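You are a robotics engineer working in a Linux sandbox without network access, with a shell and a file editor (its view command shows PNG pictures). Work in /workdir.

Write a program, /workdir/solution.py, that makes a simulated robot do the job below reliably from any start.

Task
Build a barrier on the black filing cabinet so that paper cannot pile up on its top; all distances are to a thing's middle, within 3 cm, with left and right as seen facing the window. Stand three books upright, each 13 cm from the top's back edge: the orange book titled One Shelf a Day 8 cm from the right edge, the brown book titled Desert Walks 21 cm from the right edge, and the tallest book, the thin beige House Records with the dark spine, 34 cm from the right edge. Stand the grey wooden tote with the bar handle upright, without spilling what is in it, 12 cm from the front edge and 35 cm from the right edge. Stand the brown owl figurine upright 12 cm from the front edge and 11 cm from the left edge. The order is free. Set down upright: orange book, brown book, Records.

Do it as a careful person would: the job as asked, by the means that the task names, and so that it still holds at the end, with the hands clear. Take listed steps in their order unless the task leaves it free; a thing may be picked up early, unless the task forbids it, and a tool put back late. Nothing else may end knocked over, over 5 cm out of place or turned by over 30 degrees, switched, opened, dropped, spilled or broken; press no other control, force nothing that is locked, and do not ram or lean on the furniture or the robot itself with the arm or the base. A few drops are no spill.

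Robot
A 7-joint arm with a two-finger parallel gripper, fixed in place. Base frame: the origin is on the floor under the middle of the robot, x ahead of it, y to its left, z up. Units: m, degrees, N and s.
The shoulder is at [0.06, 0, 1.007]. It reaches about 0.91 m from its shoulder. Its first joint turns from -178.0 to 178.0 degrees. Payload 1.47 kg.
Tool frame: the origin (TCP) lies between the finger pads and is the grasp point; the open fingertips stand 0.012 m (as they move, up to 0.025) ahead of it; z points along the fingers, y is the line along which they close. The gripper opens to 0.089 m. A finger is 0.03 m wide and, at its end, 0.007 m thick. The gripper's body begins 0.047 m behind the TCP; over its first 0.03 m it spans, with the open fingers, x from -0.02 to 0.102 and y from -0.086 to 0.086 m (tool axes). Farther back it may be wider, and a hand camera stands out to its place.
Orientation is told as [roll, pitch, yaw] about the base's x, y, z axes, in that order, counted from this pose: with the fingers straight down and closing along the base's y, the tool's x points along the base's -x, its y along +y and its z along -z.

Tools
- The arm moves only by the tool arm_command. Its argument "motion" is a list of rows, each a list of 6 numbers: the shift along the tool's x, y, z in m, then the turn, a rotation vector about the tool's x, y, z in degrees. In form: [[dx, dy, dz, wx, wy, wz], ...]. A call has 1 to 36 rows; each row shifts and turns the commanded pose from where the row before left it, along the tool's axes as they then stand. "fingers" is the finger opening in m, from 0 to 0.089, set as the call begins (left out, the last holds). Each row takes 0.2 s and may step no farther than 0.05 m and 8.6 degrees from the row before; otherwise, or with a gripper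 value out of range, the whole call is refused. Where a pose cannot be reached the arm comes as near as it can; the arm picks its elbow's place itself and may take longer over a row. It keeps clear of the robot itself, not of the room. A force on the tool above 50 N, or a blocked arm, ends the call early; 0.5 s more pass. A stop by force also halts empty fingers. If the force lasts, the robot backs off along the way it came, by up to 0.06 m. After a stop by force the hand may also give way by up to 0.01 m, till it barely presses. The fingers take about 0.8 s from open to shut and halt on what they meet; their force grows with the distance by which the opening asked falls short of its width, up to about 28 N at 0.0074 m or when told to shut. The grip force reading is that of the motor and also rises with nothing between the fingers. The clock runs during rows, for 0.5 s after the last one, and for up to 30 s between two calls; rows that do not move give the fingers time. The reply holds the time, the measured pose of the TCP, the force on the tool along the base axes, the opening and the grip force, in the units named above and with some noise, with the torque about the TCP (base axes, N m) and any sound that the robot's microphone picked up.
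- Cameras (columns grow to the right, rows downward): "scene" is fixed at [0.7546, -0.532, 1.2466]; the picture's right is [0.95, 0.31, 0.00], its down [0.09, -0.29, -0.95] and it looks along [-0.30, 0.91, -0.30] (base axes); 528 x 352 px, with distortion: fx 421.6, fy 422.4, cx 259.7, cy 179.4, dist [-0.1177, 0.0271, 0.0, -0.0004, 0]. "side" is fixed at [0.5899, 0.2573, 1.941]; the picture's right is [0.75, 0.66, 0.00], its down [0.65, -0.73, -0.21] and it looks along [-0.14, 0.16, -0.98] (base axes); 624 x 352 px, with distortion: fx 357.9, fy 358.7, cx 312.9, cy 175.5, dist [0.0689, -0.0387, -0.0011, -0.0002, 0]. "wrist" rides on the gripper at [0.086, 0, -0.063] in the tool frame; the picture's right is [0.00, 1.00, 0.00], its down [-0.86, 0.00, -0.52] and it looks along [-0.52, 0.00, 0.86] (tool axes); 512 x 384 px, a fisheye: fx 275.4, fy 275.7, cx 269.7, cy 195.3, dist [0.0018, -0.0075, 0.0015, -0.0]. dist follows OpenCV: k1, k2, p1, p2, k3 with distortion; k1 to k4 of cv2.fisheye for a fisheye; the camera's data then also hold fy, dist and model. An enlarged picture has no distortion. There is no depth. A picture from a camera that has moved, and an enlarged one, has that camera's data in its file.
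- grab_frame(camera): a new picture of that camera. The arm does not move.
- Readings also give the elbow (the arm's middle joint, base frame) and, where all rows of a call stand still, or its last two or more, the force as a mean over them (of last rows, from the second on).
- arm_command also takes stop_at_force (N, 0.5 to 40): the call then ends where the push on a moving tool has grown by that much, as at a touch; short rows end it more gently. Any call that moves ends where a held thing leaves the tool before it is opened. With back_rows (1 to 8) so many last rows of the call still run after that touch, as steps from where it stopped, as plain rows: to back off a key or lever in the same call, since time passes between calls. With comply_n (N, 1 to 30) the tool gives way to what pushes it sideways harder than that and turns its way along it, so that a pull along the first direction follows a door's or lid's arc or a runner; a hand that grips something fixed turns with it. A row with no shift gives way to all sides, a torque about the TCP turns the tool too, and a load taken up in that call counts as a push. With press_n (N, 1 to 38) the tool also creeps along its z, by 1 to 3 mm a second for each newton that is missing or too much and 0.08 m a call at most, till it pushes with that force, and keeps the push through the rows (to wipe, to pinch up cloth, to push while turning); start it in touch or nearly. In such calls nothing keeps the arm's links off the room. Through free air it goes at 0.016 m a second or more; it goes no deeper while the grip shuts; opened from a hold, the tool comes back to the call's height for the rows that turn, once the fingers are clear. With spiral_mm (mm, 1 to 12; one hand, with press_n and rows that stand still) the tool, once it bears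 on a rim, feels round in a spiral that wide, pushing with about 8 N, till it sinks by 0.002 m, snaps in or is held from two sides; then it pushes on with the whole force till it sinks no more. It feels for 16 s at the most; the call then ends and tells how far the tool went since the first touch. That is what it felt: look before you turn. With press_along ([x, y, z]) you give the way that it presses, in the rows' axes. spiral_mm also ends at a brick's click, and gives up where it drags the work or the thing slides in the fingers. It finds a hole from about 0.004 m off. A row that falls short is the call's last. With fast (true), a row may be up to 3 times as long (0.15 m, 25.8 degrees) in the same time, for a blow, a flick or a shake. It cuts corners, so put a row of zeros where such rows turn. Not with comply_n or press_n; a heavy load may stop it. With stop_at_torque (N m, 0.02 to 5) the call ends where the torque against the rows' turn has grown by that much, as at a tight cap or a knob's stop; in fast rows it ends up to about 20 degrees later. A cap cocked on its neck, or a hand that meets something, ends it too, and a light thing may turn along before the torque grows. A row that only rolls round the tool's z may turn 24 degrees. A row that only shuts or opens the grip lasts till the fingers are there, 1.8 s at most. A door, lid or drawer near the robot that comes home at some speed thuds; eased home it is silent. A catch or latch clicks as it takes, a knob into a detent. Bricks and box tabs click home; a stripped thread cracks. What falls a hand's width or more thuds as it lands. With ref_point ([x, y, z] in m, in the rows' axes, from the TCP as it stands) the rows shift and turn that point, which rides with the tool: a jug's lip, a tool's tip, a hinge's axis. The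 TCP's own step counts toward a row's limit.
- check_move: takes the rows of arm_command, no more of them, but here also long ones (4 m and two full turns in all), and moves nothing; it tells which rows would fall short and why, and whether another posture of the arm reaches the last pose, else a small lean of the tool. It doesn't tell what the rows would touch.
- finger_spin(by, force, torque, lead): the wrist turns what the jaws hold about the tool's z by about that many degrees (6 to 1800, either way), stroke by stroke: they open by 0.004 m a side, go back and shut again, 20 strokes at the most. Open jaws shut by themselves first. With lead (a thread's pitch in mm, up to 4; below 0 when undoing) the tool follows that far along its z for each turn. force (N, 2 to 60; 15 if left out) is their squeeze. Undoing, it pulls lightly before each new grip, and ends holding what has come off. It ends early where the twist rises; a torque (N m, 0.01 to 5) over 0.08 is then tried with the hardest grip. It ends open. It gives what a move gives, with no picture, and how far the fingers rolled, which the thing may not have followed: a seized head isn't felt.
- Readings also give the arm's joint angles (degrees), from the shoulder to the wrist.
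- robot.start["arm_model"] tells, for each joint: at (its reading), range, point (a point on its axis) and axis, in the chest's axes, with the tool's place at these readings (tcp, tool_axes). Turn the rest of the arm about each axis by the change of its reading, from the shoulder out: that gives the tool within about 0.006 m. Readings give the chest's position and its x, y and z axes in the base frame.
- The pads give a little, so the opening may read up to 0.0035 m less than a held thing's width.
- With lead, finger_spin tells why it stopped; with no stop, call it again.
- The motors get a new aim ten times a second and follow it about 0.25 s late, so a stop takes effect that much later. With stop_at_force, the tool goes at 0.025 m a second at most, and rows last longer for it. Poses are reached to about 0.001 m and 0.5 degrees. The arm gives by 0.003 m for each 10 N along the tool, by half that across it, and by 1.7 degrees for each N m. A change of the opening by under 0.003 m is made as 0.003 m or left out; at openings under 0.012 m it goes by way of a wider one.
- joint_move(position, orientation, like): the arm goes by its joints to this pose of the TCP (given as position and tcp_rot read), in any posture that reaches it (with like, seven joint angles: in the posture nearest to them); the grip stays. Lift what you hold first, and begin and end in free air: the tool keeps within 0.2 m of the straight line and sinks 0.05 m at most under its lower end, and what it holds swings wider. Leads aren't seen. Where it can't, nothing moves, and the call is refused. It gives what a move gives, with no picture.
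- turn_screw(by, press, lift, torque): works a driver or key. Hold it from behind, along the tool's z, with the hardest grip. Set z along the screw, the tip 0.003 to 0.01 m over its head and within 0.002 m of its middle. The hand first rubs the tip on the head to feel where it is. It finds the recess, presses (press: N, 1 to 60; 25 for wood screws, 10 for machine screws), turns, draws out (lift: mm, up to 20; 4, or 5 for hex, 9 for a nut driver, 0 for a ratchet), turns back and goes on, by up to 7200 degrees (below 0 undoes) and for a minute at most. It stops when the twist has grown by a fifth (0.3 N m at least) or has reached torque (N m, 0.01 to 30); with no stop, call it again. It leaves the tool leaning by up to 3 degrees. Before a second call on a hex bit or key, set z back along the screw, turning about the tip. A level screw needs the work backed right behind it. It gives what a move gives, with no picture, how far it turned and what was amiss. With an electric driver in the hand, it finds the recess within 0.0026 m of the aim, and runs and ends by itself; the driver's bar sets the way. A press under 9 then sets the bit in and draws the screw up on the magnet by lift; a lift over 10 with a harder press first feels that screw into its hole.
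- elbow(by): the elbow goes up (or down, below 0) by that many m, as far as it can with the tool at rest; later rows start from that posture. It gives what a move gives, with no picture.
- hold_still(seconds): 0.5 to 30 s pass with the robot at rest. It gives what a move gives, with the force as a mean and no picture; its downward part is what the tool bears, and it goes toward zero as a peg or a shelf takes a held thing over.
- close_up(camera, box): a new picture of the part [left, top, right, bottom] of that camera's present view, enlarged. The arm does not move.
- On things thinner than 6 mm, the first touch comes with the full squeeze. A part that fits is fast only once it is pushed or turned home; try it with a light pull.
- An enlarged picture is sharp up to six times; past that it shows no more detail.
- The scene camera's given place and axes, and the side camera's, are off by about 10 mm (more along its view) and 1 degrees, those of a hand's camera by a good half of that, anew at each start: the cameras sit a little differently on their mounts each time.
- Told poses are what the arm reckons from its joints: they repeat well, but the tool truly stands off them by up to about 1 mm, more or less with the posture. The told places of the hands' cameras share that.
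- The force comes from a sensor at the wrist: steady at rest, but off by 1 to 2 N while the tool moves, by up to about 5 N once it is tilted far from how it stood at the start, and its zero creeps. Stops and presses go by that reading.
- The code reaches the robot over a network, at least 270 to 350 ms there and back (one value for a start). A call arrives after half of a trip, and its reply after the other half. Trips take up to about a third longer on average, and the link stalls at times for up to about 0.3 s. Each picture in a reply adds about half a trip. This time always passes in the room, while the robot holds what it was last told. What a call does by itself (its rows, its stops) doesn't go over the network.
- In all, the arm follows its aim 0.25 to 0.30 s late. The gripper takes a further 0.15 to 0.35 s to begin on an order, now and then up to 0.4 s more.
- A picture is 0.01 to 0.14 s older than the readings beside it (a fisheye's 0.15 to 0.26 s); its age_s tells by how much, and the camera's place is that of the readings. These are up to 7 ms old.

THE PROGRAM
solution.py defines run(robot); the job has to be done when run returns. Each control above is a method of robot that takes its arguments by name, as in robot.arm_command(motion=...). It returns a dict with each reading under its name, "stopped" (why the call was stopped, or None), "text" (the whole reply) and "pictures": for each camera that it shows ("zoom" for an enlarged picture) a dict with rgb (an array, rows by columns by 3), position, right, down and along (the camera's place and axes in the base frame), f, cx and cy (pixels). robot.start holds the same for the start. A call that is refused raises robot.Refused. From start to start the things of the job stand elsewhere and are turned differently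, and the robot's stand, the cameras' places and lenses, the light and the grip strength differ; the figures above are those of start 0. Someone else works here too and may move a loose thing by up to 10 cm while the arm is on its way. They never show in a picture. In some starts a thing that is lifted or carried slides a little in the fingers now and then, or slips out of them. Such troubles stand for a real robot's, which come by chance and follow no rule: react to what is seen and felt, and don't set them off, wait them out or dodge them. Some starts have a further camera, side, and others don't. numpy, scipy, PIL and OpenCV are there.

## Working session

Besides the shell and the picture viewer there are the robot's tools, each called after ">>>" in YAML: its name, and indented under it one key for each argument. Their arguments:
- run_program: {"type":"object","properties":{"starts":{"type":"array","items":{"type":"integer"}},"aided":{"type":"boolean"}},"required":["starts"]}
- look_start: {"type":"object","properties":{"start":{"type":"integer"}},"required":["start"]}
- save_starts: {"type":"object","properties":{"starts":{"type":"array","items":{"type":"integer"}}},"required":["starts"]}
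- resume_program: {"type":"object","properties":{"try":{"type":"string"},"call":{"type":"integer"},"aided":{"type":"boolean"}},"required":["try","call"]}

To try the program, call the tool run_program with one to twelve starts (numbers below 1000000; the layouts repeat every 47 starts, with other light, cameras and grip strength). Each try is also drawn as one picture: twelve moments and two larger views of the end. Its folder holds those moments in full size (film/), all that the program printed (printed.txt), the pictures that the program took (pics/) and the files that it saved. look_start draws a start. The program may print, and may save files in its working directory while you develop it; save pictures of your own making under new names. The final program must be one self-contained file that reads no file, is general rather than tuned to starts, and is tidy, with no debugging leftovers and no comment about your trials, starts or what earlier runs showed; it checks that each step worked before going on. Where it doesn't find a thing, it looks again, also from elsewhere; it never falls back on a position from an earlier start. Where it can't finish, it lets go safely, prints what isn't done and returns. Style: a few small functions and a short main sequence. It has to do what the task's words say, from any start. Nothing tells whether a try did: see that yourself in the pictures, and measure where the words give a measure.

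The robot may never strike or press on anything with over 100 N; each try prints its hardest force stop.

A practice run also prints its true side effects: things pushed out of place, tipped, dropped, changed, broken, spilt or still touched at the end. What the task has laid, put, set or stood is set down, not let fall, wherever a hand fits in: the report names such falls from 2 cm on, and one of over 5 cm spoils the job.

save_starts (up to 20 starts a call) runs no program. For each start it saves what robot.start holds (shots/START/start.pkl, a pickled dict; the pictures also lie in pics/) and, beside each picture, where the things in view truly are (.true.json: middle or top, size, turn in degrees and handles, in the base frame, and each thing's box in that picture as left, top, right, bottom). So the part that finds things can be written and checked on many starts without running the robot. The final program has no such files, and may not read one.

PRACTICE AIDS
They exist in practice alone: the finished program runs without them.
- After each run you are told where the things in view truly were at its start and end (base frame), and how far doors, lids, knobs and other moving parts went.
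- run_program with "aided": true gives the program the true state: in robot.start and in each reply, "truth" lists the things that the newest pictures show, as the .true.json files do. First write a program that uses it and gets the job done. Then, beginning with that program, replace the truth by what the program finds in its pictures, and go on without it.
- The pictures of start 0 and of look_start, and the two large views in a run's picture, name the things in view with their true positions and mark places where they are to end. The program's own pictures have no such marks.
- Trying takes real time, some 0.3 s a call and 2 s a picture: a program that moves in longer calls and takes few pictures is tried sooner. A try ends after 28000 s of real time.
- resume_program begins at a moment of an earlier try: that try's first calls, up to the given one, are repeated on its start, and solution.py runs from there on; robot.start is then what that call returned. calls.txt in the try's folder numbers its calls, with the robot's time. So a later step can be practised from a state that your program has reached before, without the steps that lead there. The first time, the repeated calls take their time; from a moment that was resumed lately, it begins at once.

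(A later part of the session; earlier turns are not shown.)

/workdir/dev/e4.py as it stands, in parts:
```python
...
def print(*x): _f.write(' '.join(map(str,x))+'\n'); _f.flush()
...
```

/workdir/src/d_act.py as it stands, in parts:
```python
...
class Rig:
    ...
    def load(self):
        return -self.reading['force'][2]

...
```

```bash
cd /workdir; for r in runs/011_*; do echo $r; cat $r/printed.txt; grep -E '^[A-Z]|stopped' $r/out.txt | cut -c1-220; done
```

```text
runs/011_start11
The barrier stands.
TOP (array([  0.408,   0.498, -45.629]), np.float32(0.1720828))
FRAME [0.408 0.498 0.78 ] -45.6 mount [0. 0. 0. 0. 0. 0.] true [array([0.413, 0.492, 0.78 ])]
REFUSED joint_move it found no way there; nothing moved
TOP (array([0.008, 0.   , 1.5  ]), np.float32(0.18982373))
FRAME [0.414 0.492 0.78 ] -44.1 mount [ 2.074  3.358  2.011 -1.403  4.736 -3.868] true [array([0.413, 0.492, 0.78 ])]
TOP (array([-0.002,  0.   , -0.8  ]), np.float32(0.2062835))
FRAME [0.412 0.494 0.78 ] -44.9 mount [ 2.074  3.358  2.011 -1.403  4.736 -3.868] true [array([0.413, 0.492, 0.78 ])]
SEEN tot 0.48 [-154 -125   -8] e3 rec 0.73 [-230  105   90] e3 bro 0.90 [-72  93  90] e1 ora 0.91 [-39  90  90] e1 oth 0.59 [-157   92   90] owl 0.50 [ 187 -128   45] e1  957
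PLAN owl [-0.285 -0.135] None 0.6s
PLAN tote [0.2  0.02] None 1.5s
PLAN owl [ 0.335 -0.205] (16, array([ 0.337, -0.208,  0.058]), 'yaw', 0, 0, 'tilt', 20) 1.0s
LASTLOOK owl True 0.22 0.23 [-14.  10.   0.]
SEEN tot 0.54 [-154 -125   -8] e3 rec 0.78 [-231  105   90] e3 bro 0.95 [-72  93  90] e1 ora 0.96 [-39  90  90] e1 owl 0.54 [ 107 -106   45] e2  937
PLAN owl [ 0.335 -0.205] (24, array([ 0.337, -0.206,  0.058]), 'yaw', 0, 0, 'tilt', 20) 0.6s
LASTLOOK owl True 0.28 0.31 [-14.  -4.   0.]
44 arm 7 {'stop': 1.5} [ 337 -206   58] F [-0.4  0.2 -1.7] T [-0.04 -0.03  0.02] 0.0599 27.4  101.7 w143 stopped in row 7: the force on the tool changed by as much a 
SEEN tot 0.55 [-153 -125   -8] e3 rec 0.78 [-230  105   90] e3 bro 0.94 [-72  93  90] e1 ora 0.94 [-39  90  90] e1 owl 0.43 [ 337 -205   45] e1  932
PLAN tote [0.2  0.02] (38, array([ 0.197, -0.005,  0.335]), 'yaw', -8, 2, 'tilt', 15) 3.0s
LASTLOOK tote True 0.37 0.37 [-14.   0.   0.]
67 arm 8 {'stop': 6.65} [196  -5 344] F [  0.    0.4 -13.4] T [ 0.    0.11 -0.06] 0.0216 28.1  165.3 w270 stopped in row 6: the force on the tool changed by as much a 
SEEN tot 0.39 [205  -5   2] e3 rec 0.74 [-230  105   90] e3 bro 0.92 [-72  93  90] e1 ora 0.87 [-38  89  90] e1 owl 0.52 [ 339 -207   45] e3 ['tote'] 965
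REFUSED joint_move it found no way there; nothing moved
SEEN tot 0.40 [202  -3   2] e2 rec 0.72 [-230  105   90] e3 bro 0.90 [-72  93  90] e1 ora 0.93 [-39  90  90] e1 owl 0.53 [ 339 -207   45] e3  965
PLAN owl [-0.285 -0.135] (63, array([-0.281, -0.137,  0.058]), 'yaw', 135, 135, 'tilt', 20) 1.1s
LASTLOOK owl True 0.54 0.54 [-4.  2.  0.]
SEEN tot 0.40 [206  -4   2] e4 rec 0.77 [-230  105   90] e3 bro 0.92 [-72  93  90] e1 ora 0.86 [-39  90  90] e1 owl 0.52 [-285 -134   45] e3 ['tote'] 978
REFUSED joint_move it found no way there; nothing moved
SEEN tot 0.42 [201  -4   2] e2 rec 0.72 [-230  105   90] e3 bro 0.90 [-72  93  90] e1 ora 0.92 [-39  90  90] e1 owl 0.48 [-286 -135   45] e4  960
PLAN orange book [0.315 0.125] None 0.9s
PLAN tote [ 0.21  -0.165] (17, array([ 0.211, -0.164,  0.335]), 'yaw', 2, 2, 'tilt', 28) 2.1s
LASTLOOK tote True 0.26 0.27 [-26.  -2.   0.]
129 arm 8 {'stop': 6.65} [ 212 -164  347] F [ -0.8  -0.1 -13. ] T [-0.11  0.26 -0.04] 0.022 27.8  317.0 w531 stopped in row 5: the force on the tool changed by as much a 
SEEN tot 0.43 [ 230 -159    3] e4 rec 0.79 [-231  105   90] e3 bro 0.91 [-72  94  90] e2 ora 0.92 [-39  91  90] e2 owl 0.52 [-285 -133   45] e3  954
PLAN orange book [0.315 0.125] (36, array([0.311, 0.121, 0.23 ]), 'yaw', 90, 80, 'tilt', 20) 1.7s
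LASTLOOK orange book True 0.81 0.81 [ 0. -2.  0.]
149 arm 13 {'stop': 2} [-39  91 268] F [-0.4  0.2  0.6] T [-0.02 -0.01  0.02] 0.0596 0.2  353.9 w604 stopped in row 9: the force on the tool changed by as much a 
158 arm 8 {'stop': 3.75} [310 122 234] F [ 0.6  0.8 -5.2] T [-0.01  0.04  0.05] 0.034 28.2  382.4 w666 stopped in row 8: the force on the tool changed by as much a 
SEEN tot 0.45 [ 231 -159    3] e4 rec 0.76 [-231  105   90] e3 bro 1.01 [-71  93  90] e1 ora 0.78 [310 123  80] e1 owl 0.53 [-286 -134   45] e4  964
PLAN brown book [0.185 0.125] (27, array([0.189, 0.123, 0.226]), 'yaw', 90, 90, 'tilt', 20) 1.5s
LASTLOOK brown book True 0.86 0.86 [0. 0. 0.]
180 arm 12 {'stop': 4} [ 68 113 241] F [-0.3  0.   0.3] T [-0.02 -0.04  0.  ] 0.0288 0.1  431.0 w772 stopped in row 3: the force on the tool changed by as much a 
182 arm 14 {'stop': 3.1} [ 68 113 241] F [ 0.1  0.4 -4.6] T [0.01 0.01 0.02] 0.0281 28.4  435.4 w782 stopped in row 10: the force on the tool changed by as much  
SEEN tot 0.42 [ 228 -159    3] e4 rec 0.74 [-231  105   90] e3 bro 0.93 [ 69 112  85] e0 ora 0.78 [310 123  80] e1 owl 0.48 [-285 -134   45] e3  967
PLAN brown book [0.185 0.125] (13, array([0.189, 0.122, 0.226]), 'yaw', 85, 90, 'tilt', 20) 1.2s
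LASTLOOK brown book True 0.80 0.80 [0. 2. 0.]
203 arm 12 {'stop': 4} [108 112 241] F [-0.1  0.5  0. ] T [-0.06  0.04  0.03] 0.0288 0.1  480.6 w868 stopped in row 5: the force on the tool changed by as much a 
205 arm 14 {'stop': 3.1} [108 112 241] F [-0.4 -0.1 -4.4] T [-0.04  0.05  0.04] 0.0281 27.9  485.0 w875 stopped in row 10: the force on the tool changed by as much  
SEEN tot 0.45 [ 229 -159    3] e4 rec 0.75 [-231  105   90] e3 bro 0.94 [108 117  84] e1 ora 0.79 [310 123  80] e1 owl 0.49 [-286 -134   45] e4  965
PLAN brown book [0.185 0.125] (9, array([0.188, 0.127, 0.226]), 'yaw', 84, 89, 'tilt', 20) 1.7s
LASTLOOK brown book True 0.77 0.77 [0. 2. 0.]
SEEN tot 0.44 [ 229 -159    3] e4 rec 0.79 [-231  105   90] e3 bro 0.90 [189 127  89] e1 ora 0.79 [310 122  80] e0 owl 0.49 [-284 -134   45] e2  947
PLAN record book [0.055 0.125] (57, array([0.059, 0.125, 0.286]), 'yaw', 90, 90, 'tilt', 36) 1.1s
LASTLOOK record book True 0.67 0.67 [0. 2. 0.]
SEEN tot 0.47 [ 229 -159    3] e4 rec 0.73 [ 60 125  89] e3 bro 0.91 [189 127  89] e1 ora 0.80 [310 122  80] e0 owl 0.45 [-285 -133   45] e3  946
PLAN tote [ 0.045 -0.135] (19, array([ 0.049, -0.139,  0.335]), 'yaw', 3, 3, 'tilt', 0) 3.3s
LASTLOOK tote True 0.34 0.34 [16. -2.  0.]
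274 arm 14 {'stop': 6.65} [ 229 -159  358] F [ -0.6   0.3 -11.1] T [-0.11 -0.22  0.03] 0.022 27.8  653.5 w1192 stopped in row 6: the force on the tool changed by as much a 
SEEN tot 0.45 [ 229 -158    3] e4 rec 0.75 [ 60 124  89] e2 bro 0.91 [189 127  89] e1 ora 0.80 [310 122  80] e0 owl 0.46 [-285 -134   45] e3  931
PLAN tote [ 0.045 -0.135] (19, array([ 0.049, -0.138,  0.335]), 'yaw', 3, -2, 'tilt', 0) 2.5s
LASTLOOK tote True 0.32 0.32 [16. -2.  0.]
SEEN tot 0.56 [  50 -134   -3] e3 rec 0.80 [ 59 125  89] e3 bro 0.90 [189 127  89] e1 ora 0.75 [310 123  80] e1 owl 0.51 [-284 -133   45] e2  935
runs/011_start7
Not in place: orange book, brown book
TOP (array([  0.449,   0.398, -45.313]), np.float32(0.21415186))
FRAME [0.449 0.398 0.78 ] -45.3 mount [0. 0. 0. 0. 0. 0.] true [array([0.449, 0.386, 0.78 ])]
TOP (array([ 0.008, -0.008,  0.   ]), np.float32(0.24409553))
FRAME [0.449 0.387 0.78 ] -45.3 mount [ 1.808  2.168 -1.803  0.595  4.826  1.82 ] true [array([0.449, 0.386, 0.78 ])]
TOP (array([-0.002,  0.   ,  0.4  ]), np.float32(0.26483017))
FRAME [0.447 0.388 0.78 ] -44.9 mount [ 1.808  2.168 -1.803  0.595  4.826  1.82 ] true [array([0.449, 0.386, 0.78 ])]
SEEN tot 0.47 [-153 -128   -8] e1 rec 0.62 [-230  103   90] e1 bro 0.81 [-72  91  90] e1 ora 0.89 [-39  88  90] e1 oth 0.58 [-157   90   90] owl 0.49 [ 115 -178   45] e1  951
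PLAN owl [-0.285 -0.135] None 0.7s
PLAN tote [0.2  0.02] (38, array([0.197, 0.022, 0.335]), 'yaw', -8, 2, 'tilt', 28) 2.7s
LASTLOOK tote True 0.30 0.31 [-54.   8.   0.]
26 arm 12 {'stop': 4} [-117 -122  350] F [ 1.4  0.6 -8.1] T [ 0.04  0.23 -0.01] 0.0221 23.5  61.5 w92 stopped in row 5: the force on the tool changed by as much a 
28 arm 15 {'stop': 6.65} [-117 -122  355] F [ -0.3  -0.1 -12.7] T [0.1  0.13 0.  ] 0.0221 24.0  66.4 w100 stopped in row 7: the force on the tool changed by as much a 
SEEN tot 0.51 [-112 -122   10] e1 rec 0.66 [-230  103   90] e1 bro 0.79 [-72  91  90] e1 ora 0.87 [-39  88  90] e1 owl 0.50 [ 115 -178   45] e3  949
PLAN tote [0.2  0.02] (37, array([0.198, 0.018, 0.335]), 'yaw', 10, 0, 'tilt', 28) 2.4s
LASTLOOK tote True 0.29 0.30 [-40.  -6.   0.]
55 arm 12 {'stop': 4} [198  17 350] F [  0.    0.6 -10.2] T [ 0.09  0.23 -0.07] 0.0221 23.3  132.7 w230 stopped in row 10: the force on the tool changed by as much  
56 arm 8 {'stop': 6.65} [198  17 348] F [ -0.8  -0.1 -12.1] T [-0.06  0.21 -0.07] 0.0221 24.1  134.3 w234 stopped in row 4: the force on the tool changed by as much a 
SEEN tot 0.36 [198  17  18] e1 rec 0.66 [-230  103   90] e1 bro 0.80 [-72  91  90] e1 ora 0.84 [-39  88  90] e1 owl 0.55 [ 116 -180   45] e2 ['tote'] 978
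SEEN tot 0.35 [196  16  18] e4 rec 0.65 [-229  103   90] e1 bro 0.79 [-72  91  90] e1 ora 0.86 [-39  88  90] e1 owl 0.56 [ 116 -180   45] e2  977
PLAN owl [-0.285 -0.135] (41, array([-0.284, -0.14 ,  0.058]), 'yaw', 135, 135, 'tilt', 20) 0.6s
LASTLOOK owl True 0.56 0.56 [2. 0. 0.]
92 arm 8 {'stop': 1.5} [-284 -140   59] F [ 0.1 -0.2 -2.6] T [0.02 0.01 0.01] 0.0601 23.6  221.6 w388 stopped in row 8: the force on the tool changed by as much a 
SEEN tot 0.37 [198  17  18] e1 rec 0.67 [-230  103   90] e1 bro 0.82 [-72  91  90] e1 ora 0.88 [-39  88  90] e1 owl 0.47 [-286 -140   45] e2 ['tote'] 980
SEEN tot 0.36 [197  17  18] e2 rec 0.67 [-230  103   90] e1 bro 0.81 [-72  91  90] e1 ora 0.88 [-39  88  90] e1 owl 0.43 [-287 -140   45] e3  964
PLAN orange book [0.315 0.125] None 1.2s
PLAN tote [ 0.21  -0.165] (19, array([ 0.207, -0.163,  0.335]), 'yaw', 18, -2, 'tilt', 28) 1.5s
LASTLOOK tote True 0.23 0.24 [52. 18.  0.]
117 arm 12 {'stop': 4} [217  -6 350] F [ -0.6   0.1 -12.2] T [ 0.07  0.24 -0.03] 0.0221 23.8  280.4 w478 stopped in row 4: the force on the tool changed by as much a 
118 arm 8 {'stop': 6.65} [216  -6 348] F [ -0.8  -0.4 -12.3] T [0.07 0.2  0.06] 0.0221 23.3  282.1 w483 stopped in row 4: the force on the tool changed by as much a 
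SEEN tot 0.40 [221  -7   6] e1 rec 0.65 [-230  103   90] e1 bro 0.80 [-72  91  90] e1 ora 0.85 [-39  89  90] e1 owl 0.51 [-286 -139   45] e1 ['tote'] 1005
SEEN tot 0.38 [221  -7   6] e1 rec 0.65 [-230  103   90] e1 bro 0.77 [-72  91  90] e1 ora 0.85 [-39  89  90] e1 owl 0.45 [-287 -139   45] e2  952
PLAN tote [ 0.21  -0.165] (17, array([ 0.211, -0.167,  0.335]), 'yaw', 6, 1, 'tilt', 28) 2.5s
LASTLOOK tote True 0.24 0.24 [50.  8.  0.]
153 arm 8 {'stop': 6.65} [ 211 -166  348] F [ -0.7  -0.6 -12.2] T [-0.08  0.34  0.02] 0.0221 23.5  360.5 w651 stopped in row 4: the force on the tool changed by as much a 
SEEN tot 0.37 [ 220 -164    2] e2 rec 0.67 [-230  103   90] e1 bro 0.82 [-72  91  90] e1 ora 0.88 [-39  88  90] e1 owl 0.48 [-286 -139   45] e1 ['tote'] 964
SEEN tot 0.35 [ 220 -164    2] e2 rec 0.67 [-230  103   90] e1 bro 0.79 [-72  91  90] e1 ora 0.88 [-39  88  90] e1 owl 0.44 [-287 -139   45] e2  964
PLAN orange book [0.315 0.125] (36, array([0.311, 0.118, 0.23 ]), 'yaw', 90, 90, 'tilt', 20) 3.0s
LASTLOOK orange book True 0.75 0.75 [0. 0. 0.]
181 arm 13 {'stop': 2} [-39  88 269] F [-0.1 -0.2  0.3] T [-0.01 -0.03  0.  ] 0.0601 0.1  418.9 w781 stopped in row 8: the force on the tool changed by as much a 
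184 arm 9 {'stop': 8} [-13  88 256] F [-0.4 -0.4 -0.3] T [ 0.02 -0.05  0.  ] 0.0601 0.5  424.8 w794 stopped in row 6: the force on the tool changed by as much a 
SEEN tot 0.37 [ 220 -164    1] e2 rec 0.66 [-230  103   90] e1 bro 0.78 [-72  91  90] e1 ora 0.86 [-39  89  90] e1 owl 0.51 [-286 -139   45] e1 ['tote'] 965
SEEN tot 0.34 [ 220 -164    1] e2 rec 0.64 [-230  103   90] e1 bro 0.74 [-72  92  90] e1 ora 0.84 [-39  89  90] e1 owl 0.45 [-287 -139   45] e2  963
PLAN orange book [0.315 0.125] (36, array([0.311, 0.119, 0.23 ]), 'yaw', 90, 90, 'tilt', 20) 1.3s
LASTLOOK orange book True 0.73 0.73 [ 0. -2.  0.]
207 arm 13 {'stop': 2} [-39  88 269] F [-0.1 -0.3  0.2] T [-0.   -0.03  0.01] 0.0601 0.2  474.7 w890 stopped in row 8: the force on the tool changed by as much a 
210 arm 9 {'stop': 8} [-12  89 257] F [-0.1 -0.8  1.1] T [0.01 0.01 0.02] 0.0601 0.1  480.8 w901 stopped in row 6: the force on the tool changed by as much a 
SEEN tot 0.38 [ 221 -164    2] e2 rec 0.67 [-230  103   90] e1 bro 0.78 [-72  91  90] e1 ora 0.86 [-39  88  90] e1 owl 0.52 [-287 -139   45] e2 ['tote'] 967
SEEN tot 0.37 [ 220 -164    2] e2 rec 0.66 [-230  103   90] e1 bro 0.75 [-72  91  90] e1 ora 0.86 [-40  88  90] e1 owl 0.46 [-288 -140   45] e4  967
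PLAN orange book [0.315 0.125] (36, array([0.31 , 0.118, 0.23 ]), 'yaw', 90, 90, 'tilt', 20) 1.5s
LASTLOOK orange book True 0.70 0.70 [0. 0. 0.]
233 arm 13 {'stop': 2} [-40  88 269] F [-0.  -0.6  0.6] T [ 0.02 -0.01  0.01] 0.0601 0.4  529.4 w994 stopped in row 8: the force on the tool changed by as much a 
236 arm 9 {'stop': 8} [-14  88 257] F [-0.8 -0.8  0.8] T [0.   0.   0.02] 0.0601 0.1  535.5 w1006 stopped in row 6: the force on the tool changed by as much a 
SEEN tot 0.40 [ 221 -164    2] e2 rec 0.67 [-230  103   90] e1 bro 0.77 [-72  91  90] e1 ora 0.86 [-39  88  90] e1 owl 0.49 [-286 -139   45] e1 ['tote'] 968
SEEN tot 0.37 [ 220 -164    2] e2 rec 0.66 [-230  103   90] e1 bro 0.73 [-72  92  90] e1 ora 0.85 [-40  88  90] e1 owl 0.44 [-287 -140   45] e3  968
PLAN orange book [0.315 0.125] (36, array([0.31 , 0.118, 0.23 ]), 'yaw', 90, 90, 'tilt', 20) 1.3s
LASTLOOK orange book True 0.71 0.71 [0. 0. 0.]
259 arm 13 {'stop': 2} [-39  88 269] F [-0.1 -0.6  0.7] T [ 0.01 -0.01  0.01] 0.0601 0.1  585.9 w1098 stopped in row 8: the force on the tool changed by as much a 
262 arm 9 {'stop': 8} [-12  88 257] F [-0.8  0.   0.1] T [ 0.01 -0.05 -0.03] 0.0601 0.2  591.9 w1107 stopped in row 6: the force on the tool changed by as much a 
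SEEN tot 0.40 [ 220 -164    2] e2 rec 0.65 [-230  103   90] e1 bro 0.75 [-72  91  90] e1 ora 0.85 [-40  88  90] e1 owl 0.49 [-286 -139   45] e1 ['tote'] 964
SEEN tot 0.36 [ 220 -164    2] e2 rec 0.65 [-230  103   90] e1 bro 0.73 [-73  91  90] e2 ora 0.85 [-40  88  90] e1 owl 0.43 [-287 -140   45] e3  964
PLAN orange book [0.315 0.125] (36, array([0.31 , 0.118, 0.23 ]), 'yaw', 90, 90, 'tilt', 20) 2.4s
LASTLOOK orange book True 0.69 0.69 [0. 0. 0.]
285 arm 12 {'stop': 2} [-40  88 269] F [-0.4 -0.4  0.4] T [-0.01 -0.06  0.  ] 0.0601 0.1  643.7 w1194 stopped in row 8: the force on the tool changed by as much a 
288 arm 9 {'stop': 8} [-14  88 257] F [-0.4 -0.6  0.5] T [-0.   -0.01  0.01] 0.0601 0.1  649.7 w1202 stopped in row 6: the force on the tool changed by as much a 
SEEN tot 0.40 [ 220 -164    2] e2 rec 0.67 [-230  103   90] e1 bro 0.77 [-73  91  90] e2 ora 0.86 [-40  88  90] e1 owl 0.51 [-286 -139   45] e1  964
PLAN orange book [0.315 0.125] (36, array([0.31 , 0.118, 0.23 ]), 'yaw', 90, 90, 'tilt', 20) 1.7s
LASTLOOK orange book True 0.71 0.71 [0. 0. 0.]
305 arm 13 {'stop': 2} [-40  88 269] F [-0.4 -0.1  0.3] T [ 0.01 -0.02  0.  ] 0.0601 0.2  685.2 w1251 stopped in row 8: the force on the tool changed by as much a 
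308 arm 9 {'stop': 8} [-14  88 257] F [-0.2 -0.6  0.9] T [0.   0.01 0.03] 0.0601 0.1  691.1 w1260 stopped in row 6: the force on the tool changed by as much a 
SEEN tot 0.41 [ 220 -164    2] e2 rec 0.66 [-230  103   90] e1 bro 0.76 [-73  91  90] e2 ora 0.85 [-40  88  90] e1 owl 0.46 [-286 -139   45] e1  965
PLAN orange book [0.315 0.125] (36, array([0.31 , 0.118, 0.23 ]), 'yaw', 90, 90, 'tilt', 20) 2.2s
LASTLOOK orange book True 0.72 0.72 [0. 0. 0.]
325 arm 13 {'stop': 2} [-39  88 269] F [-0.4 -0.5  0.6] T [-0.   -0.06  0.  ] 0.0601 0.0  727.5 w1314 stopped in row 9: the force on the tool changed by as much a 
328 arm 9 {'stop': 8} [-14  88 257] F [-0.3 -0.6  0.5] T [0.04 0.01 0.02] 0.0601 0.3  733.5 w1323 stopped in row 6: the force on the tool changed by as much a 
SEEN tot 0.41 [ 221 -164    2] e2 rec 0.66 [-230  103   90] e1 bro 0.76 [-73  91  90] e2 ora 0.86 [-40  88  90] e1 owl 0.50 [-286 -139   45] e1  962
PLAN orange book [0.315 0.125] (36, array([0.31 , 0.118, 0.23 ]), 'yaw', 90, 90, 'tilt', 20) 1.6s
LASTLOOK orange book True 0.71 0.71 [0. 0. 0.]
345 arm 13 {'stop': 2} [-40  88 269] F [-0.3 -0.4  0.3] T [ 0.02 -0.04  0.  ] 0.0601 0.1  765.6 w1375 stopped in row 8: the force on the tool changed by as much a 
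348 arm 9 {'stop': 8} [-14  88 257] F [-0.1 -0.7  0.7] T [0.05 0.01 0.02] 0.0601 0.2  771.8 w1386 stopped in row 6: the force on the tool changed by as much a 
SEEN tot 0.41 [ 221 -164    2] e2 rec 0.65 [-230  103   90] e1 bro 0.77 [-73  91  90] e2 ora 0.86 [-40  88  90] e1 owl 0.49 [-286 -139   45] e1  964
PLAN orange book [0.315 0.125] (36, array([0.31 , 0.118, 0.23 ]), 'yaw', 90, 90, 'tilt', 20) 2.0s
LASTLOOK orange book True 0.70 0.70 [0. 0. 0.]
365 arm 12 {'stop': 2} [-40  88 269] F [-0.  -0.4  0.4] T [ 0.03 -0.    0.02] 0.0601 0.1  808.5 w1442 stopped in row 8: the force on the tool changed by as much a 
368 arm 9 {'stop': 8} [-14  88 257] F [-0.6 -0.6  0.6] T [ 0.04 -0.04  0.01] 0.0601 0.3  814.5 w1453 stopped in row 6: the force on the tool changed by as much a 
SEEN tot 0.42 [ 220 -164    2] e2 rec 0.63 [-230  103   90] e1 bro 0.74 [-73  91  90] e2 ora 0.83 [-40  88  90] e1 owl 0.48 [-285 -140   45] e1  965
PLAN orange book [0.315 0.125] (36, array([0.31 , 0.118, 0.23 ]), 'yaw', 90, 90, 'tilt', 20) 1.3s
LASTLOOK orange book True 0.71 0.71 [0. 0. 0.]
385 arm 13 {'stop': 2} [-39  87 269] F [-0.1 -0.6  0.4] T [ 0.03 -0.03  0.01] 0.0601 0.3  846.5 w1508 stopped in row 9: the force on the tool changed by as much a 
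388 arm 9 {'stop': 8} [-14  89 257] F [-0.4 -0.7  0.6] T [0.01 0.01 0.02] 0.0601 0.2  852.5 w1520 stopped in row 6: the force on the tool changed by as much a 
SEEN tot 0.40 [ 221 -164    2] e2 rec 0.67 [-230  103   90] e1 bro 0.74 [-73  91  90] e2 ora 0.84 [-40  88  90] e1 owl 0.52 [-286 -139   45] e1 ['tote'] 961
SEEN tot 0.37 [ 221 -164    2] e2 rec 0.66 [-230  103   90] e1 bro 0.73 [-73  92  90] e2 ora 0.85 [-40  88  90] e1 owl 0.46 [-287 -140   45] e3  961
PLAN orange book [0.315 0.125] (36, array([0.31 , 0.118, 0.23 ]), 'yaw', 90, 90, 'tilt', 20) 1.7s
LASTLOOK orange book True 0.71 0.71 [0. 0. 0.]
411 arm 13 {'stop': 2} [-40  88 269] F [-0.5 -0.4  0.3] T [ 0.02 -0.06  0.01] 0.0601 0.2  900.7 w1610 stopped in row 8: the force on the tool changed by as much a 
414 arm 9 {'stop': 8} [-13  88 257] F [-0.4 -0.7  0.6] T [0.01 0.01 0.04] 0.0601 0.0  906.7 w1622 stopped in row 6: the force on the tool changed by as much a 
SEEN tot 0.40 [ 221 -164    2] e2 rec 0.66 [-230  103   90] e1 bro 0.73 [-73  92  90] e2 ora 0.83 [-40  88  90] e0 owl 0.51 [-285 -139   45] e1  967
PLAN brown book [0.185 0.125] (47, array([0.187, 0.122, 0.226]), 'yaw', 90, 90, 'tilt', 10) 1.2s
LASTLOOK brown book True 0.80 0.80 [ 0. -2.  0.]
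431 arm 13 {'stop': 2} [-73  92 271] F [-0.1 -0.6  0.5] T [ 0.05 -0.06  0.01] 0.0601 0.4  937.4 w1680 stopped in row 6: the force on the tool changed by as much a 
434 arm 10 {'stop': 8} [-102   92  269] F [-0.1 -0.4  0.2] T [ 0.01 -0.01  0.01] 0.0601 0.1  943.4 w1690 stopped in row 4: the force on the tool changed by as much a 
SEEN tot 0.39 [ 221 -164    2] e2 rec 0.65 [-230  103   90] e1 bro 0.75 [-73  92  90] e2 ora 0.85 [-40  88  90] e0 owl 0.51 [-286 -139   45] e1 ['tote'] 984
SEEN tot 0.37 [ 220 -164    2] e2 rec 0.65 [-230  103   90] e1 bro 0.74 [-73  92  90] e2 ora 0.86 [-40  88  90] e0 owl 0.45 [-287 -140   45] e3  968
PLAN brown book [0.185 0.125] (47, array([0.187, 0.122, 0.226]), 'yaw', 90, 90, 'tilt', 10) 2.3s
LASTLOOK brown book True 0.85 0.85 [0. 0. 0.]
457 arm 13 {'stop': 2} [-73  92 272] F [-0.4 -0.6  0.6] T [ 0.02 -0.06 -0.01] 0.0601 0.0  995.4 w1789 stopped in row 5: the force on the tool changed by as much a 
460 arm 10 {'stop': 8} [-101   92  269] F [ 0.1 -0.9  1.8] T [ 0.01 -0.    0.02] 0.0601 0.5  1001.3 w1800 stopped in row 5: the force on the tool changed by as much a 
SEEN tot 0.39 [ 220 -164    2] e2 rec 0.64 [-230  103   90] e1 bro 0.77 [-73  91  90] e2 ora 0.86 [-40  88  90] e0 owl 0.50 [-286 -139   45] e1 ['tote'] 986
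SEEN tot 0.36 [ 220 -164    2] e2 rec 0.62 [-229  103   90] e1 bro 0.74 [-73  92  90] e2 ora 0.85 [-40  88  90] e0 owl 0.45 [-286 -140   45] e2  970
PLAN brown book [0.185 0.125] (47, array([0.187, 0.122, 0.226]), 'yaw', 90, 90, 'tilt', 10) 4.3s
LASTLOOK brown book True 0.75 0.75 [0. 0. 0.]
483 arm 13 {'stop': 2} [-73  92 271] F [-0.7 -0.3  0.5] T [ 0.01 -0.08 -0.02] 0.0601 0.1  1053.8 w1903 stopped in row 5: the force on the tool changed by as much a 
486 arm 10 {'stop': 8} [-101   92  269] F [ 0.1 -0.9  1.8] T [ 0.02 -0.01  0.02] 0.0601 0.3  1059.7 w1914 stopped in row 4: the force on the tool changed by as much a 
SEEN tot 0.40 [ 220 -164    2] e2 rec 0.66 [-230  103   90] e1 bro 0.74 [-73  91  90] e2 ora 0.84 [-40  88  90] e0 owl 0.49 [-286 -139   45] e1 ['tote'] 949
SEEN tot 0.37 [ 220 -164    2] e2 rec 0.65 [-229  103   90] e1 bro 0.73 [-73  92  90] e2 ora 0.85 [-40  88  90] e0 owl 0.44 [-287 -140   45] e3  949
PLAN brown book [0.185 0.125] (47, array([0.187, 0.122, 0.226]), 'yaw', 90, 90, 'tilt', 10) 2.3s
LASTLOOK brown book True 0.83 0.83 [ 0. -2.  0.]
509 arm 13 {'stop': 2} [-73  92 271] F [-0.4 -0.4  0.4] T [ 0.03 -0.07 -0.01] 0.0601 0.6  1110.1 w2011 stopped in row 5: the force on the tool changed by as much a 
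512 arm 10 {'stop': 8} [-101   92  269] F [ 0.2 -1.2  2.4] T [-0.04  0.01  0.04] 0.0601 0.1  1116.0 w2020 stopped in row 4: the force on the tool changed by as much a 
SEEN tot 0.39 [ 220 -164    2] e2 rec 0.67 [-230  103   90] e1 bro 0.76 [-73  91  90] e2 ora 0.84 [-41  88  90] e1 owl 0.49 [-287 -139   45] e2 ['tote'] 958
SEEN tot 0.37 [ 220 -164    1] e2 rec 0.64 [-230  103   90] e1 bro 0.73 [-73  92  90] e2 ora 0.84 [-41  88  90] e1 owl 0.44 [-288 -140   45] e4  958
PLAN brown book [0.185 0.125] (47, array([0.187, 0.122, 0.226]), 'yaw', 90, 90, 'tilt', 10) 2.4s
LASTLOOK brown book True 0.83 0.83 [0. 0. 0.]
535 arm 13 {'stop': 2} [-73  92 271] F [-0.4 -0.2  0.1] T [ 0.01 -0.07 -0.01] 0.0601 0.1  1164.9 w2114 stopped in row 5: the force on the tool changed by as much a 
538 arm 10 {'stop': 8} [-101   93  269] F [ 0.1 -0.4  1.6] T [-0.01 -0.02  0.  ] 0.0601 0.3  1170.7 w2124 stopped in row 4: the force on the tool changed by as much a 
SEEN tot 0.41 [ 221 -164    2] e2 rec 0.67 [-230  103   90] e1 bro 0.76 [-73  92  90] e2 ora 0.85 [-40  88  90] e0 owl 0.49 [-286 -139   45] e1  965
PLAN brown book [0.185 0.125] (47, array([0.187, 0.122, 0.226]), 'yaw', 90, 90, 'tilt', 10) 2.8s
LASTLOOK brown book True 0.81 0.81 [ 0. -2.  0.]
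555 arm 13 {'stop': 2} [-73  92 271] F [-0.6 -0.2  0.4] T [-0.02 -0.09 -0.01] 0.0601 0.3  1206.3 w2184 stopped in row 4: the force on the tool changed by as much a 
558 arm 10 {'stop': 8} [-101   92  269] F [0.  0.6 1.4] T [ 0.01 -0.03 -0.02] 0.0601 0.3  1212.1 w2190 stopped in row 4: the force on the tool changed by as much a 
SEEN tot 0.40 [ 220 -164    2] e2 rec 0.66 [-230  103   90] e1 bro 0.76 [-73  92  90] e2 ora 0.85 [-40  88  90] e0 owl 0.48 [-286 -139   45] e1  958
PLAN brown book [0.185 0.125] (47, array([0.187, 0.122, 0.226]), 'yaw', 90, 90, 'tilt', 10) 2.5s
LASTLOOK brown book True 0.83 0.83 [0. 0. 0.]
575 arm 12 {'stop': 2} [-73  92 271] F [-0.5 -0.1  0.4] T [-0.04 -0.08 -0.02] 0.0601 0.1  1247.2 w2234 stopped in row 5: the force on the tool changed by as much a 
578 arm 10 {'stop': 8} [-101   92  269] F [0.1 0.1 1.1] T [-0.02 -0.02  0.  ] 0.0601 0.0  1253.0 w2240 stopped in row 4: the force on the tool changed by as much a 
SEEN tot 0.38 [ 220 -164    2] e2 rec 0.67 [-230  103   90] e1 bro 0.75 [-73  91  90] e2 ora 0.85 [-40  88  90] e0 owl 0.48 [-286 -140   45] e2 ['tote'] 965
SEEN tot 0.37 [ 220 -164    2] e2 rec 0.66 [-230  103   90] e1 bro 0.73 [-73  92  90] e2 ora 0.85 [-40  88  90] e0 owl 0.44 [-287 -140   45] e3  965
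PLAN brown book [0.185 0.125] (47, array([0.187, 0.122, 0.226]), 'yaw', 90, 90, 'tilt', 10) 2.1s
LASTLOOK brown book True 0.84 0.84 [0. 0. 0.]
601 arm 13 {'stop': 2} [-73  92 271] F [-0.6 -0.1  0.3] T [-0.01 -0.08 -0.01] 0.0601 0.5  1303.5 w2365 stopped in row 5: the force on the tool changed by as much a 
604 arm 10 {'stop': 8} [-102   92  269] F [-0.5  0.8  0.8] T [-0.01 -0.08 -0.02] 0.0601 0.1  1309.4 w2378 stopped in row 4: the force on the tool changed by as much a 
SEEN tot 0.39 [ 220 -163    2] e3 rec 0.67 [-230  103   90] e1 bro 0.76 [-73  92  90] e2 ora 0.84 [-40  88  90] e0 owl 0.48 [-286 -140   45] e2 ['tote'] 983
SEEN tot 0.36 [ 220 -164    2] e2 rec 0.66 [-230  103   90] e1 bro 0.73 [-73  92  90] e2 ora 0.84 [-41  88  90] e1 owl 0.44 [-287 -140   45] e3  967
PLAN brown book [0.185 0.125] (47, array([0.187, 0.122, 0.226]), 'yaw', 90, 90, 'tilt', 10) 2.3s
LASTLOOK brown book True 0.81 0.81 [ 0. -2.  0.]
627 arm 13 {'stop': 2} [-73  92 272] F [-0.1 -0.1  0.2] T [-0.01 -0.03  0.01] 0.0601 0.3  1360.4 w2458 stopped in row 5: the force on the tool changed by as much a 
630 arm 10 {'stop': 8} [-101   92  269] F [-0.4 -0.1  0. ] T [ 0.01 -0.06  0.  ] 0.0601 0.0  1366.1 w2464 stopped in row 4: the force on the tool changed by as much a 
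SEEN tot 0.39 [ 221 -164    2] e2 rec 0.67 [-230  103   90] e1 bro 0.74 [-73  91  90] e2 ora 0.83 [-40  88  90] e0 owl 0.50 [-287 -139   45] e2 ['tote'] 964
SEEN tot 0.36 [ 220 -164    2] e2 rec 0.66 [-230  103   90] e1 bro 0.73 [-73  92  90] e2 ora 0.84 [-40  88  90] e0 owl 0.45 [-287 -140   45] e3  964
PLAN brown book [0.185 0.125] (47, array([0.187, 0.122, 0.226]), 'yaw', 90, 90, 'tilt', 10) 2.9s
LASTLOOK brown book True 0.82 0.82 [ 0. -2.  0.]
653 arm 12 {'stop': 2} [-73  92 271] F [-0.1 -0.4  0.6] T [-0.01 -0.03  0.01] 0.0601 0.2  1417.5 w2550 stopped in row 5: the force on the tool changed by as much a 
656 arm 10 {'stop': 8} [-101   93  269] F [ 0.1 -0.3  1.3] T [-0.04  0.    0.02] 0.0601 0.0  1423.3 w2559 stopped in row 4: the force on the tool changed by as much a 
SEEN tot 0.38 [ 221 -164    2] e2 rec 0.66 [-230  103   90] e1 bro 0.75 [-73  91  90] e2 ora 0.85 [-40  88  90] e0 owl 0.49 [-286 -139   45] e1 ['tote'] 967
SEEN tot 0.37 [ 220 -164    2] e2 rec 0.65 [-230  103   90] e1 bro 0.74 [-73  92  90] e2 ora 0.86 [-40  88  90] e0 owl 0.45 [-287 -140   45] e3  967
PLAN brown book [0.185 0.125] (47, array([0.187, 0.122, 0.226]), 'yaw', 90, 90, 'tilt', 10) 3.0s
LASTLOOK brown book True 0.82 0.82 [ 0. -2.  0.]
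679 arm 12 {'stop': 2} [-73  92 271] F [-0.4 -0.3  0.2] T [ 0.02 -0.05  0.02] 0.0601 0.2  1474.4 w2671 stopped in row 5: the force on the tool changed by as much a 
682 arm 10 {'stop': 8} [-102   93  269] F [ 0.2 -0.8  1.6] T [-0.01  0.    0.03] 0.0601 0.6  1480.2 w2683 stopped in row 4: the force on the tool changed by as much a 
SEEN tot 0.38 [ 220 -164    2] e2 rec 0.66 [-230  103   90] e1 bro 0.76 [-73  92  90] e2 ora 0.86 [-40  88  90] e0 owl 0.51 [-287 -139   45] e2 ['tote'] 963
SEEN tot 0.35 [ 220 -164    2] e2 rec 0.66 [-230  103   90] e1 bro 0.73 [-73  92  90] e2 ora 0.85 [-40  88  90] e0 owl 0.46 [-288 -140   45] e4  963
PLAN brown book [0.185 0.125] (47, array([0.187, 0.122, 0.226]), 'yaw', 90, 90, 'tilt', 10) 5.2s
LASTLOOK brown book True 0.83 0.83 [0. 0. 0.]
705 arm 12 {'stop': 2} [-73  92 271] F [-0.1 -0.4  0.4] T [-0.01 -0.05  0.01] 0.0601 0.0  1534.7 w2807 stopped in row 5: the force on the tool changed by as much a 
708 arm 10 {'stop': 8} [-101   93  269] F [ 0.5 -0.4  1.5] T [-0.06  0.03  0.02] 0.0601 0.1  1540.4 w2817 stopped in row 4: the force on the tool changed by as much a 
SEEN tot 0.40 [ 221 -164    2] e2 rec 0.67 [-230  103   90] e1 bro 0.74 [-73  91  90] e2 ora 0.84 [-40  88  90] e0 owl 0.48 [-286 -139   45] e1  963
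PLAN record book [0.055 0.125] (61, array([0.05 , 0.123, 0.286]), 'yaw', 90, 90, 'tilt', 36) 3.9s
LASTLOOK record book True 0.52 0.52 [0. 2. 0.]
SEEN tot 0.39 [ 220 -164    2] e2 rec 0.64 [ 49 123  90] e2 bro 0.74 [-73  92  90] e2 ora 0.87 [-40  88  90] e0 owl 0.46 [-286 -139   45] e1 ['tote'] 978
SEEN tot 0.37 [ 220 -164    2] e2 rec 0.67 [ 49 123  90] e2 bro 0.72 [-73  92  90] e2 ora 0.86 [-40  88  90] e0 owl 0.42 [-287 -140   45] e3  929
PLAN tote [ 0.045 -0.135] (18, array([ 0.05 , -0.134,  0.335]), 'yaw', 2, 2, 'tilt', 0) 2.7s
LASTLOOK tote True 0.24 0.25 [-36.  -2.   0.]
760 arm 7 {'stop': 6.65} [  50 -134  343] F [  0.2  -0.1 -12.4] T [ 0.03 -0.01  0.02] 0.0216 24.3  1685.3 w3100 stopped in row 5: the force on the tool changed by as much a 
SEEN tot 0.46 [  52 -132    2] e3 rec 0.63 [ 49 123  90] e2 bro 0.74 [-73  91  90] e2 ora 0.85 [-40  88  90] e0 owl 0.49 [-286 -139   45] e1  970
PLAN orange book [0.315 0.125] None 0.5s
PLAN tote [ 0.21  -0.165] (17, array([ 0.212, -0.162,  0.335]), 'yaw', 2, 2, 'tilt', 0) 3.3s
LASTLOOK tote True 0.37 0.38 [-12.  -2.   0.]
785 arm 8 {'stop': 6.65} [ 213 -162  340] F [ -0.1   0.  -13.3] T [ 0.03 -0.06  0.03] 0.0216 24.1  1740.9 w3206 stopped in row 8: the force on the tool changed by as much a 
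SEEN tot 0.37 [ 219 -159    3] e3 rec 0.65 [ 49 124  90] e3 bro 0.72 [-73  92  90] e2 ora 0.84 [-40  88  90] e0 owl 0.47 [-287 -138   45] e3 ['tote'] 974
SEEN tot 0.36 [ 218 -159    3] e3 rec 0.68 [ 49 123  90] e2 bro 0.72 [-73  92  90] e2 ora 0.85 [-40  88  90] e0 owl 0.41 [-287 -139   45] e2  936
PLAN orange book [0.315 0.125] None 0.7s
PLAN brown book [0.185 0.125] None 3.0s
PLAN tote [ 0.045 -0.135] (18, array([ 0.048, -0.139,  0.335]), 'yaw', 3, 3, 'tilt', 0) 4.3s
LASTLOOK tote True 0.28 0.28 [-36.  -4.   0.]
815 arm 8 {'stop': 6.65} [  48 -138  341] F [ -0.4  -0.2 -12.6] T [-0.   -0.06  0.04] 0.0216 24.2  1816.8 w3320 stopped in row 8: the force on the tool changed by as much a 
SEEN tot 0.48 [  48 -137    3] e3 rec 0.67 [ 49 123  90] e2 bro 0.73 [-73  91  90] e2 ora 0.86 [-40  88  90] e0 owl 0.47 [-286 -139   45] e1  982
```

```bash
cd /workdir; awk '$1>=177 && $1<=188 && $1 ~ /^[0-9]+$/ {p=1} $1==189{p=0} p' runs/011_start7/out.txt | cut -c1-170 | head -30; echo; awk '$1>=147 && $1<=160 && $1 ~ /^[0-9]+$/ {p=1} $1==161{p=0} p' runs/011_start11/out.txt | cut -c1-170 | head -30; python3 - <<'EOF'
import pickle
log=pickle.load(open('/workdir/runs/011_start7/log.pkl','rb'))
for i in (181,184,434): print(log[i]['stopped'], log[i]['joint angles'], log[i]['elbow'])
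EOF
```

```text
177 arm 9  [-39  58 316] F [-0.3  0.1  0.4] T [ 0.01 -0.01 -0.01] 0.0888 0.0  412.2 w770  
LASTLOOK orange book True 0.75 0.75 [0. 0. 0.]
179 arm 1 {'fing': 0.06} [-39  58 314] F [-0.4 -0.1 -0.3] T [ 0.03 -0.06 -0.04] 0.0601 0.0  414.5 w775  
180 arm 5  [-39  88 281] F [-0.1  0.3 -0.5] T [-0.01 -0.02  0.01] 0.0601 0.0  416.4 w778  
181 arm 13 {'stop': 2} [-39  88 269] F [-0.1 -0.2  0.3] T [-0.01 -0.03  0.  ] 0.0601 0.1  418.9 w781 stopped in row 8: the force on the tool changed by as much a 
182 arm 1  [-39  88 270] F [-0.2 -0.1 -0.2] T [ 0.02 -0.04  0.  ] 0.0601 0.1  420.0 w783  
    * orange book [-0.035  0.089  0.     0.125  3.   ]
183 arm 9  [-14  88 271] F [-0.6  0.1 -0.2] T [ 0.02 -0.04 -0.02] 0.0601 0.2  422.7 w788  
184 arm 9 {'stop': 8} [-13  88 256] F [-0.4 -0.4 -0.3] T [ 0.02 -0.05  0.  ] 0.0601 0.5  424.8 w794 stopped in row 6: the force on the tool changed by as much a 
185 arm 1 {'fing': 0.06} [-12  88 257] F [-0.5 -0.4 -0.2] T [ 0.01 -0.01  0.01] 0.0601 0.0  425.9 w798  
    * orange book [-0.042  0.088  0.     0.124  0.   ]
186 arm 7  [-12  57 341] F [-0.1 -0.3 -0.2] T [ 0.06 -0.01  0.  ] 0.0601 0.0  428.3 w804  
187 arm 8 {'fing': 0.089} [  -9 -129  469] F [-0.4 -0.4 -0.5] T [ 0.07 -0.03 -0.02] 0.0888 0.1  430.9 w809  
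188 joi 0  [-259 -120  520] F [ 0.1 -0.1 -0.4] T [0.04 0.04 0.01] 0.0888 0.1 [ 74 -10   0  84   6  76 -11] 433.6 w814  
190 joi 0  [ -90 -120  550] F [-0.4 -0.2  0.1] T [ 0.01 -0.04  0.  ] 0.0888 0.0 [ 47 -11  19  76 -20  94  46] 437.2 w821  
192 joi 0  [  60 -120  550] F [-0.2 -0.2 -0.4] T [ 0.06 -0.01 -0.02] 0.0888 0.0 [ 43 -13 -15  78  19  92 -43] 440.6 w828  
194 joi 0  [ 220 -130  520] F [-0.6 -0.3 -0.1] T [ 0.04 -0.07  0.  ] 0.0888 0.1 [ 28 -15  -5  89 -10  76  17] 443.5 w835  
SEEN tot 0.37 [ 220 -164    1] e2 rec 0.66 [-230  103   90] e1 bro 0.78 [-72  91  90] e1 ora 0.86 [-39  89  90] e1 owl 0.51 [-286 -139   45] e1 ['tote'] 965
196 joi 0  [200 -59 489] F [-0.2 -0.1 -0.4] T [ 0.04 -0.02 -0.01] 0.0888 0.0 [  0 -12  13  96  25  63 -36] 448.3 w844  
198 joi 0  [ 50 -80 500] F [-0.1 -0.6 -0.6] T [ 0.08 -0.01  0.02] 0.0888 0.1 [ 37  12   2  48   0 114  -6] 451.1 w850  
200 joi 0  [ -51 -200  500] F [-0.6  0.1  0. ] T [ 0.02 -0.05 -0.06] 0.0888 0.0 [  82  -29   -5  100  148  -62 -146] 456.8 w859  
SEEN tot 0.34 [ 220 -164    1] e2 rec 0.64 [-230  103   90] e1 bro 0.74 [-72  92  90] e1 ora 0.84 [-39  89  90] e1 owl 0.45 [-287 -139   45] e2  963
PLAN orange book [0.315 0.125] (36, array([0.311, 0.119, 0.23 ]), 'yaw', 90, 90, 'tilt', 20) 1.3s
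202 joi 0  [ -27 -129  470] F [-0.4  0.  -0.4] T [ 0.03 -0.06 -0.03] 0.0888 0.0 [ 33 -33  10 114   8  64  -2] 465.1 w874  
203 arm 9  [-39  58 314] F [-0.4  0.1 -0.1] T [ 0.01 -0.04 -0.01] 0.0888 0.1  468.1 w878  
LASTLOOK orange book True 0.73 0.73 [ 0. -2.  0.]
205 arm 1 {'fing': 0.06} [-39  58 315] F [-0.5  0.1 -0.1] T [ 0.01 -0.05 -0.03] 0.0601 0.0  470.4 w883  
206 arm 5  [-39  89 280] F [-0.7 -0.3 -0.2] T [ 0.05 -0.11 -0.03] 0.0601 0.1  472.3 w886  
207 arm 13 {'stop': 2} [-39  88 269] F [-0.1 -0.3  0.2] T [-0.   -0.03  0.01] 0.0601 0.2  474.7 w890 stopped in row 8: the force on the tool changed by as much a 
208 arm 1  [-39  88 270] F [-0.3  0.  -0.2] T [ 0.01 -0.06 -0.01] 0.0601 0.0  475.9 w892  

147 arm 1 {'fing': 0.06} [-40  59 314] F [-0.1  0.3  0.2] T [-0.04 -0.01  0.04] 0.0596 0.0  349.3 w597  
148 arm 5  [-39  91 281] F [-0.1  0.1  0.5] T [-0.06 -0.01  0.03] 0.0596 0.0  351.3 w600  
149 arm 13 {'stop': 2} [-39  91 268] F [-0.4  0.2  0.6] T [-0.02 -0.01  0.02] 0.0596 0.2  353.9 w604 stopped in row 9: the force on the tool changed by as much a 
150 arm 1  [-39  91 269] F [-0.2  0.2  0.2] T [-0.03 -0.03  0.01] 0.0596 0.0  354.9 w606  
    * orange book [-0.033  0.09   0.     0.125  3.   ]
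151 arm 9  [-13  91 270] F [-0.3  0.4  0.4] T [-0.09  0.04  0.01] 0.0596 0.7  357.6 w610  
    * orange book [-0.032  0.09   0.     0.125  4.   ]
152 arm 8 {'stop': 8} [-13  91 229] F [-0.6  0.2  0.3] T [-0.07 -0.01  0.02] 0.0596 0.4  360.1 w615  
    * orange book [-0.021  0.091  1.     0.125  4.   ]
153 arm 1 {'fing': 0} [-14  91 230] F [-2.1  0.2  0.3] T [-0.09  0.3   0.  ] 0.036 27.2  361.8 w619  
    * orange book [-0.016  0.091  1.     0.137  1.   ]
154 arm 4  [-14  91 243] F [ 0.   0.4 -7.7] T [-0.06  0.01  0.02] 0.034 28.2  363.6 w623  
    * orange book [  0.109   0.091 -10.      0.138   1.   ]
155 arm 12 {'stop': 4} [111  91 244] F [ 0.   0.3 -7.6] T [-0.04 -0.01  0.03] 0.034 27.8  369.4 w637  
    * orange book [  0.229   0.091 -10.      0.138   1.   ]
156 arm 12 {'stop': 4} [231  91 244] F [ 0.   0.4 -7.7] T [-0.04  0.    0.01] 0.034 27.9  375.1 w649  
    * orange book [  0.308   0.123 -10.      0.135   1.   ]
157 arm 8 {'stop': 4} [310 122 244] F [-0.1  0.2 -7.6] T [-0.05  0.02  0.02] 0.034 27.6  379.7 w660  
    * orange book [  0.309   0.122 -10.      0.125   1.   ]
158 arm 8 {'stop': 3.75} [310 122 234] F [ 0.6  0.8 -5.2] T [-0.01  0.04  0.05] 0.034 28.2  382.4 w666 stopped in row 8: the force on the tool changed by as much a 
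159 arm 1  [310 122 234] F [ 0.2  1.1 -3.7] T [-0.16  0.04  0.03] 0.034 27.5  383.4 w668  
160 arm 1  [310 122 234] F [0.1 2.5 0.3] T [-0.26  0.01  0.03] 0.034 27.8  384.5 w671  
    * orange book [  0.308   0.123 -10.      0.124   0.   ]
stopped in row 8: the force on the tool changed by as much as was asked; the commanded pose now lies on the row's line, as far along as the tool got [33.0, 16.9, 18.8, 89.5, -8.7, 54.9, 8.8] [0.1621, 0.0869, 1.2731]
stopped in row 6: the force on the tool changed by as much as was asked; the commanded pose now lies on the row's line, as far along as the tool got [30.4, 16.5, 18.4, 92.3, -7.0, 51.8, 5.2] [0.165, 0.081, 1.2739]
stopped in row 4: the force on the tool changed by as much as was asked; the commanded pose now lies on the row's line, as far along as the tool got [46.7, 27.7, 11.4, 69.7, -7.1, 73.1, 12.7] [0.177, 0.1391, 1.2432]
```

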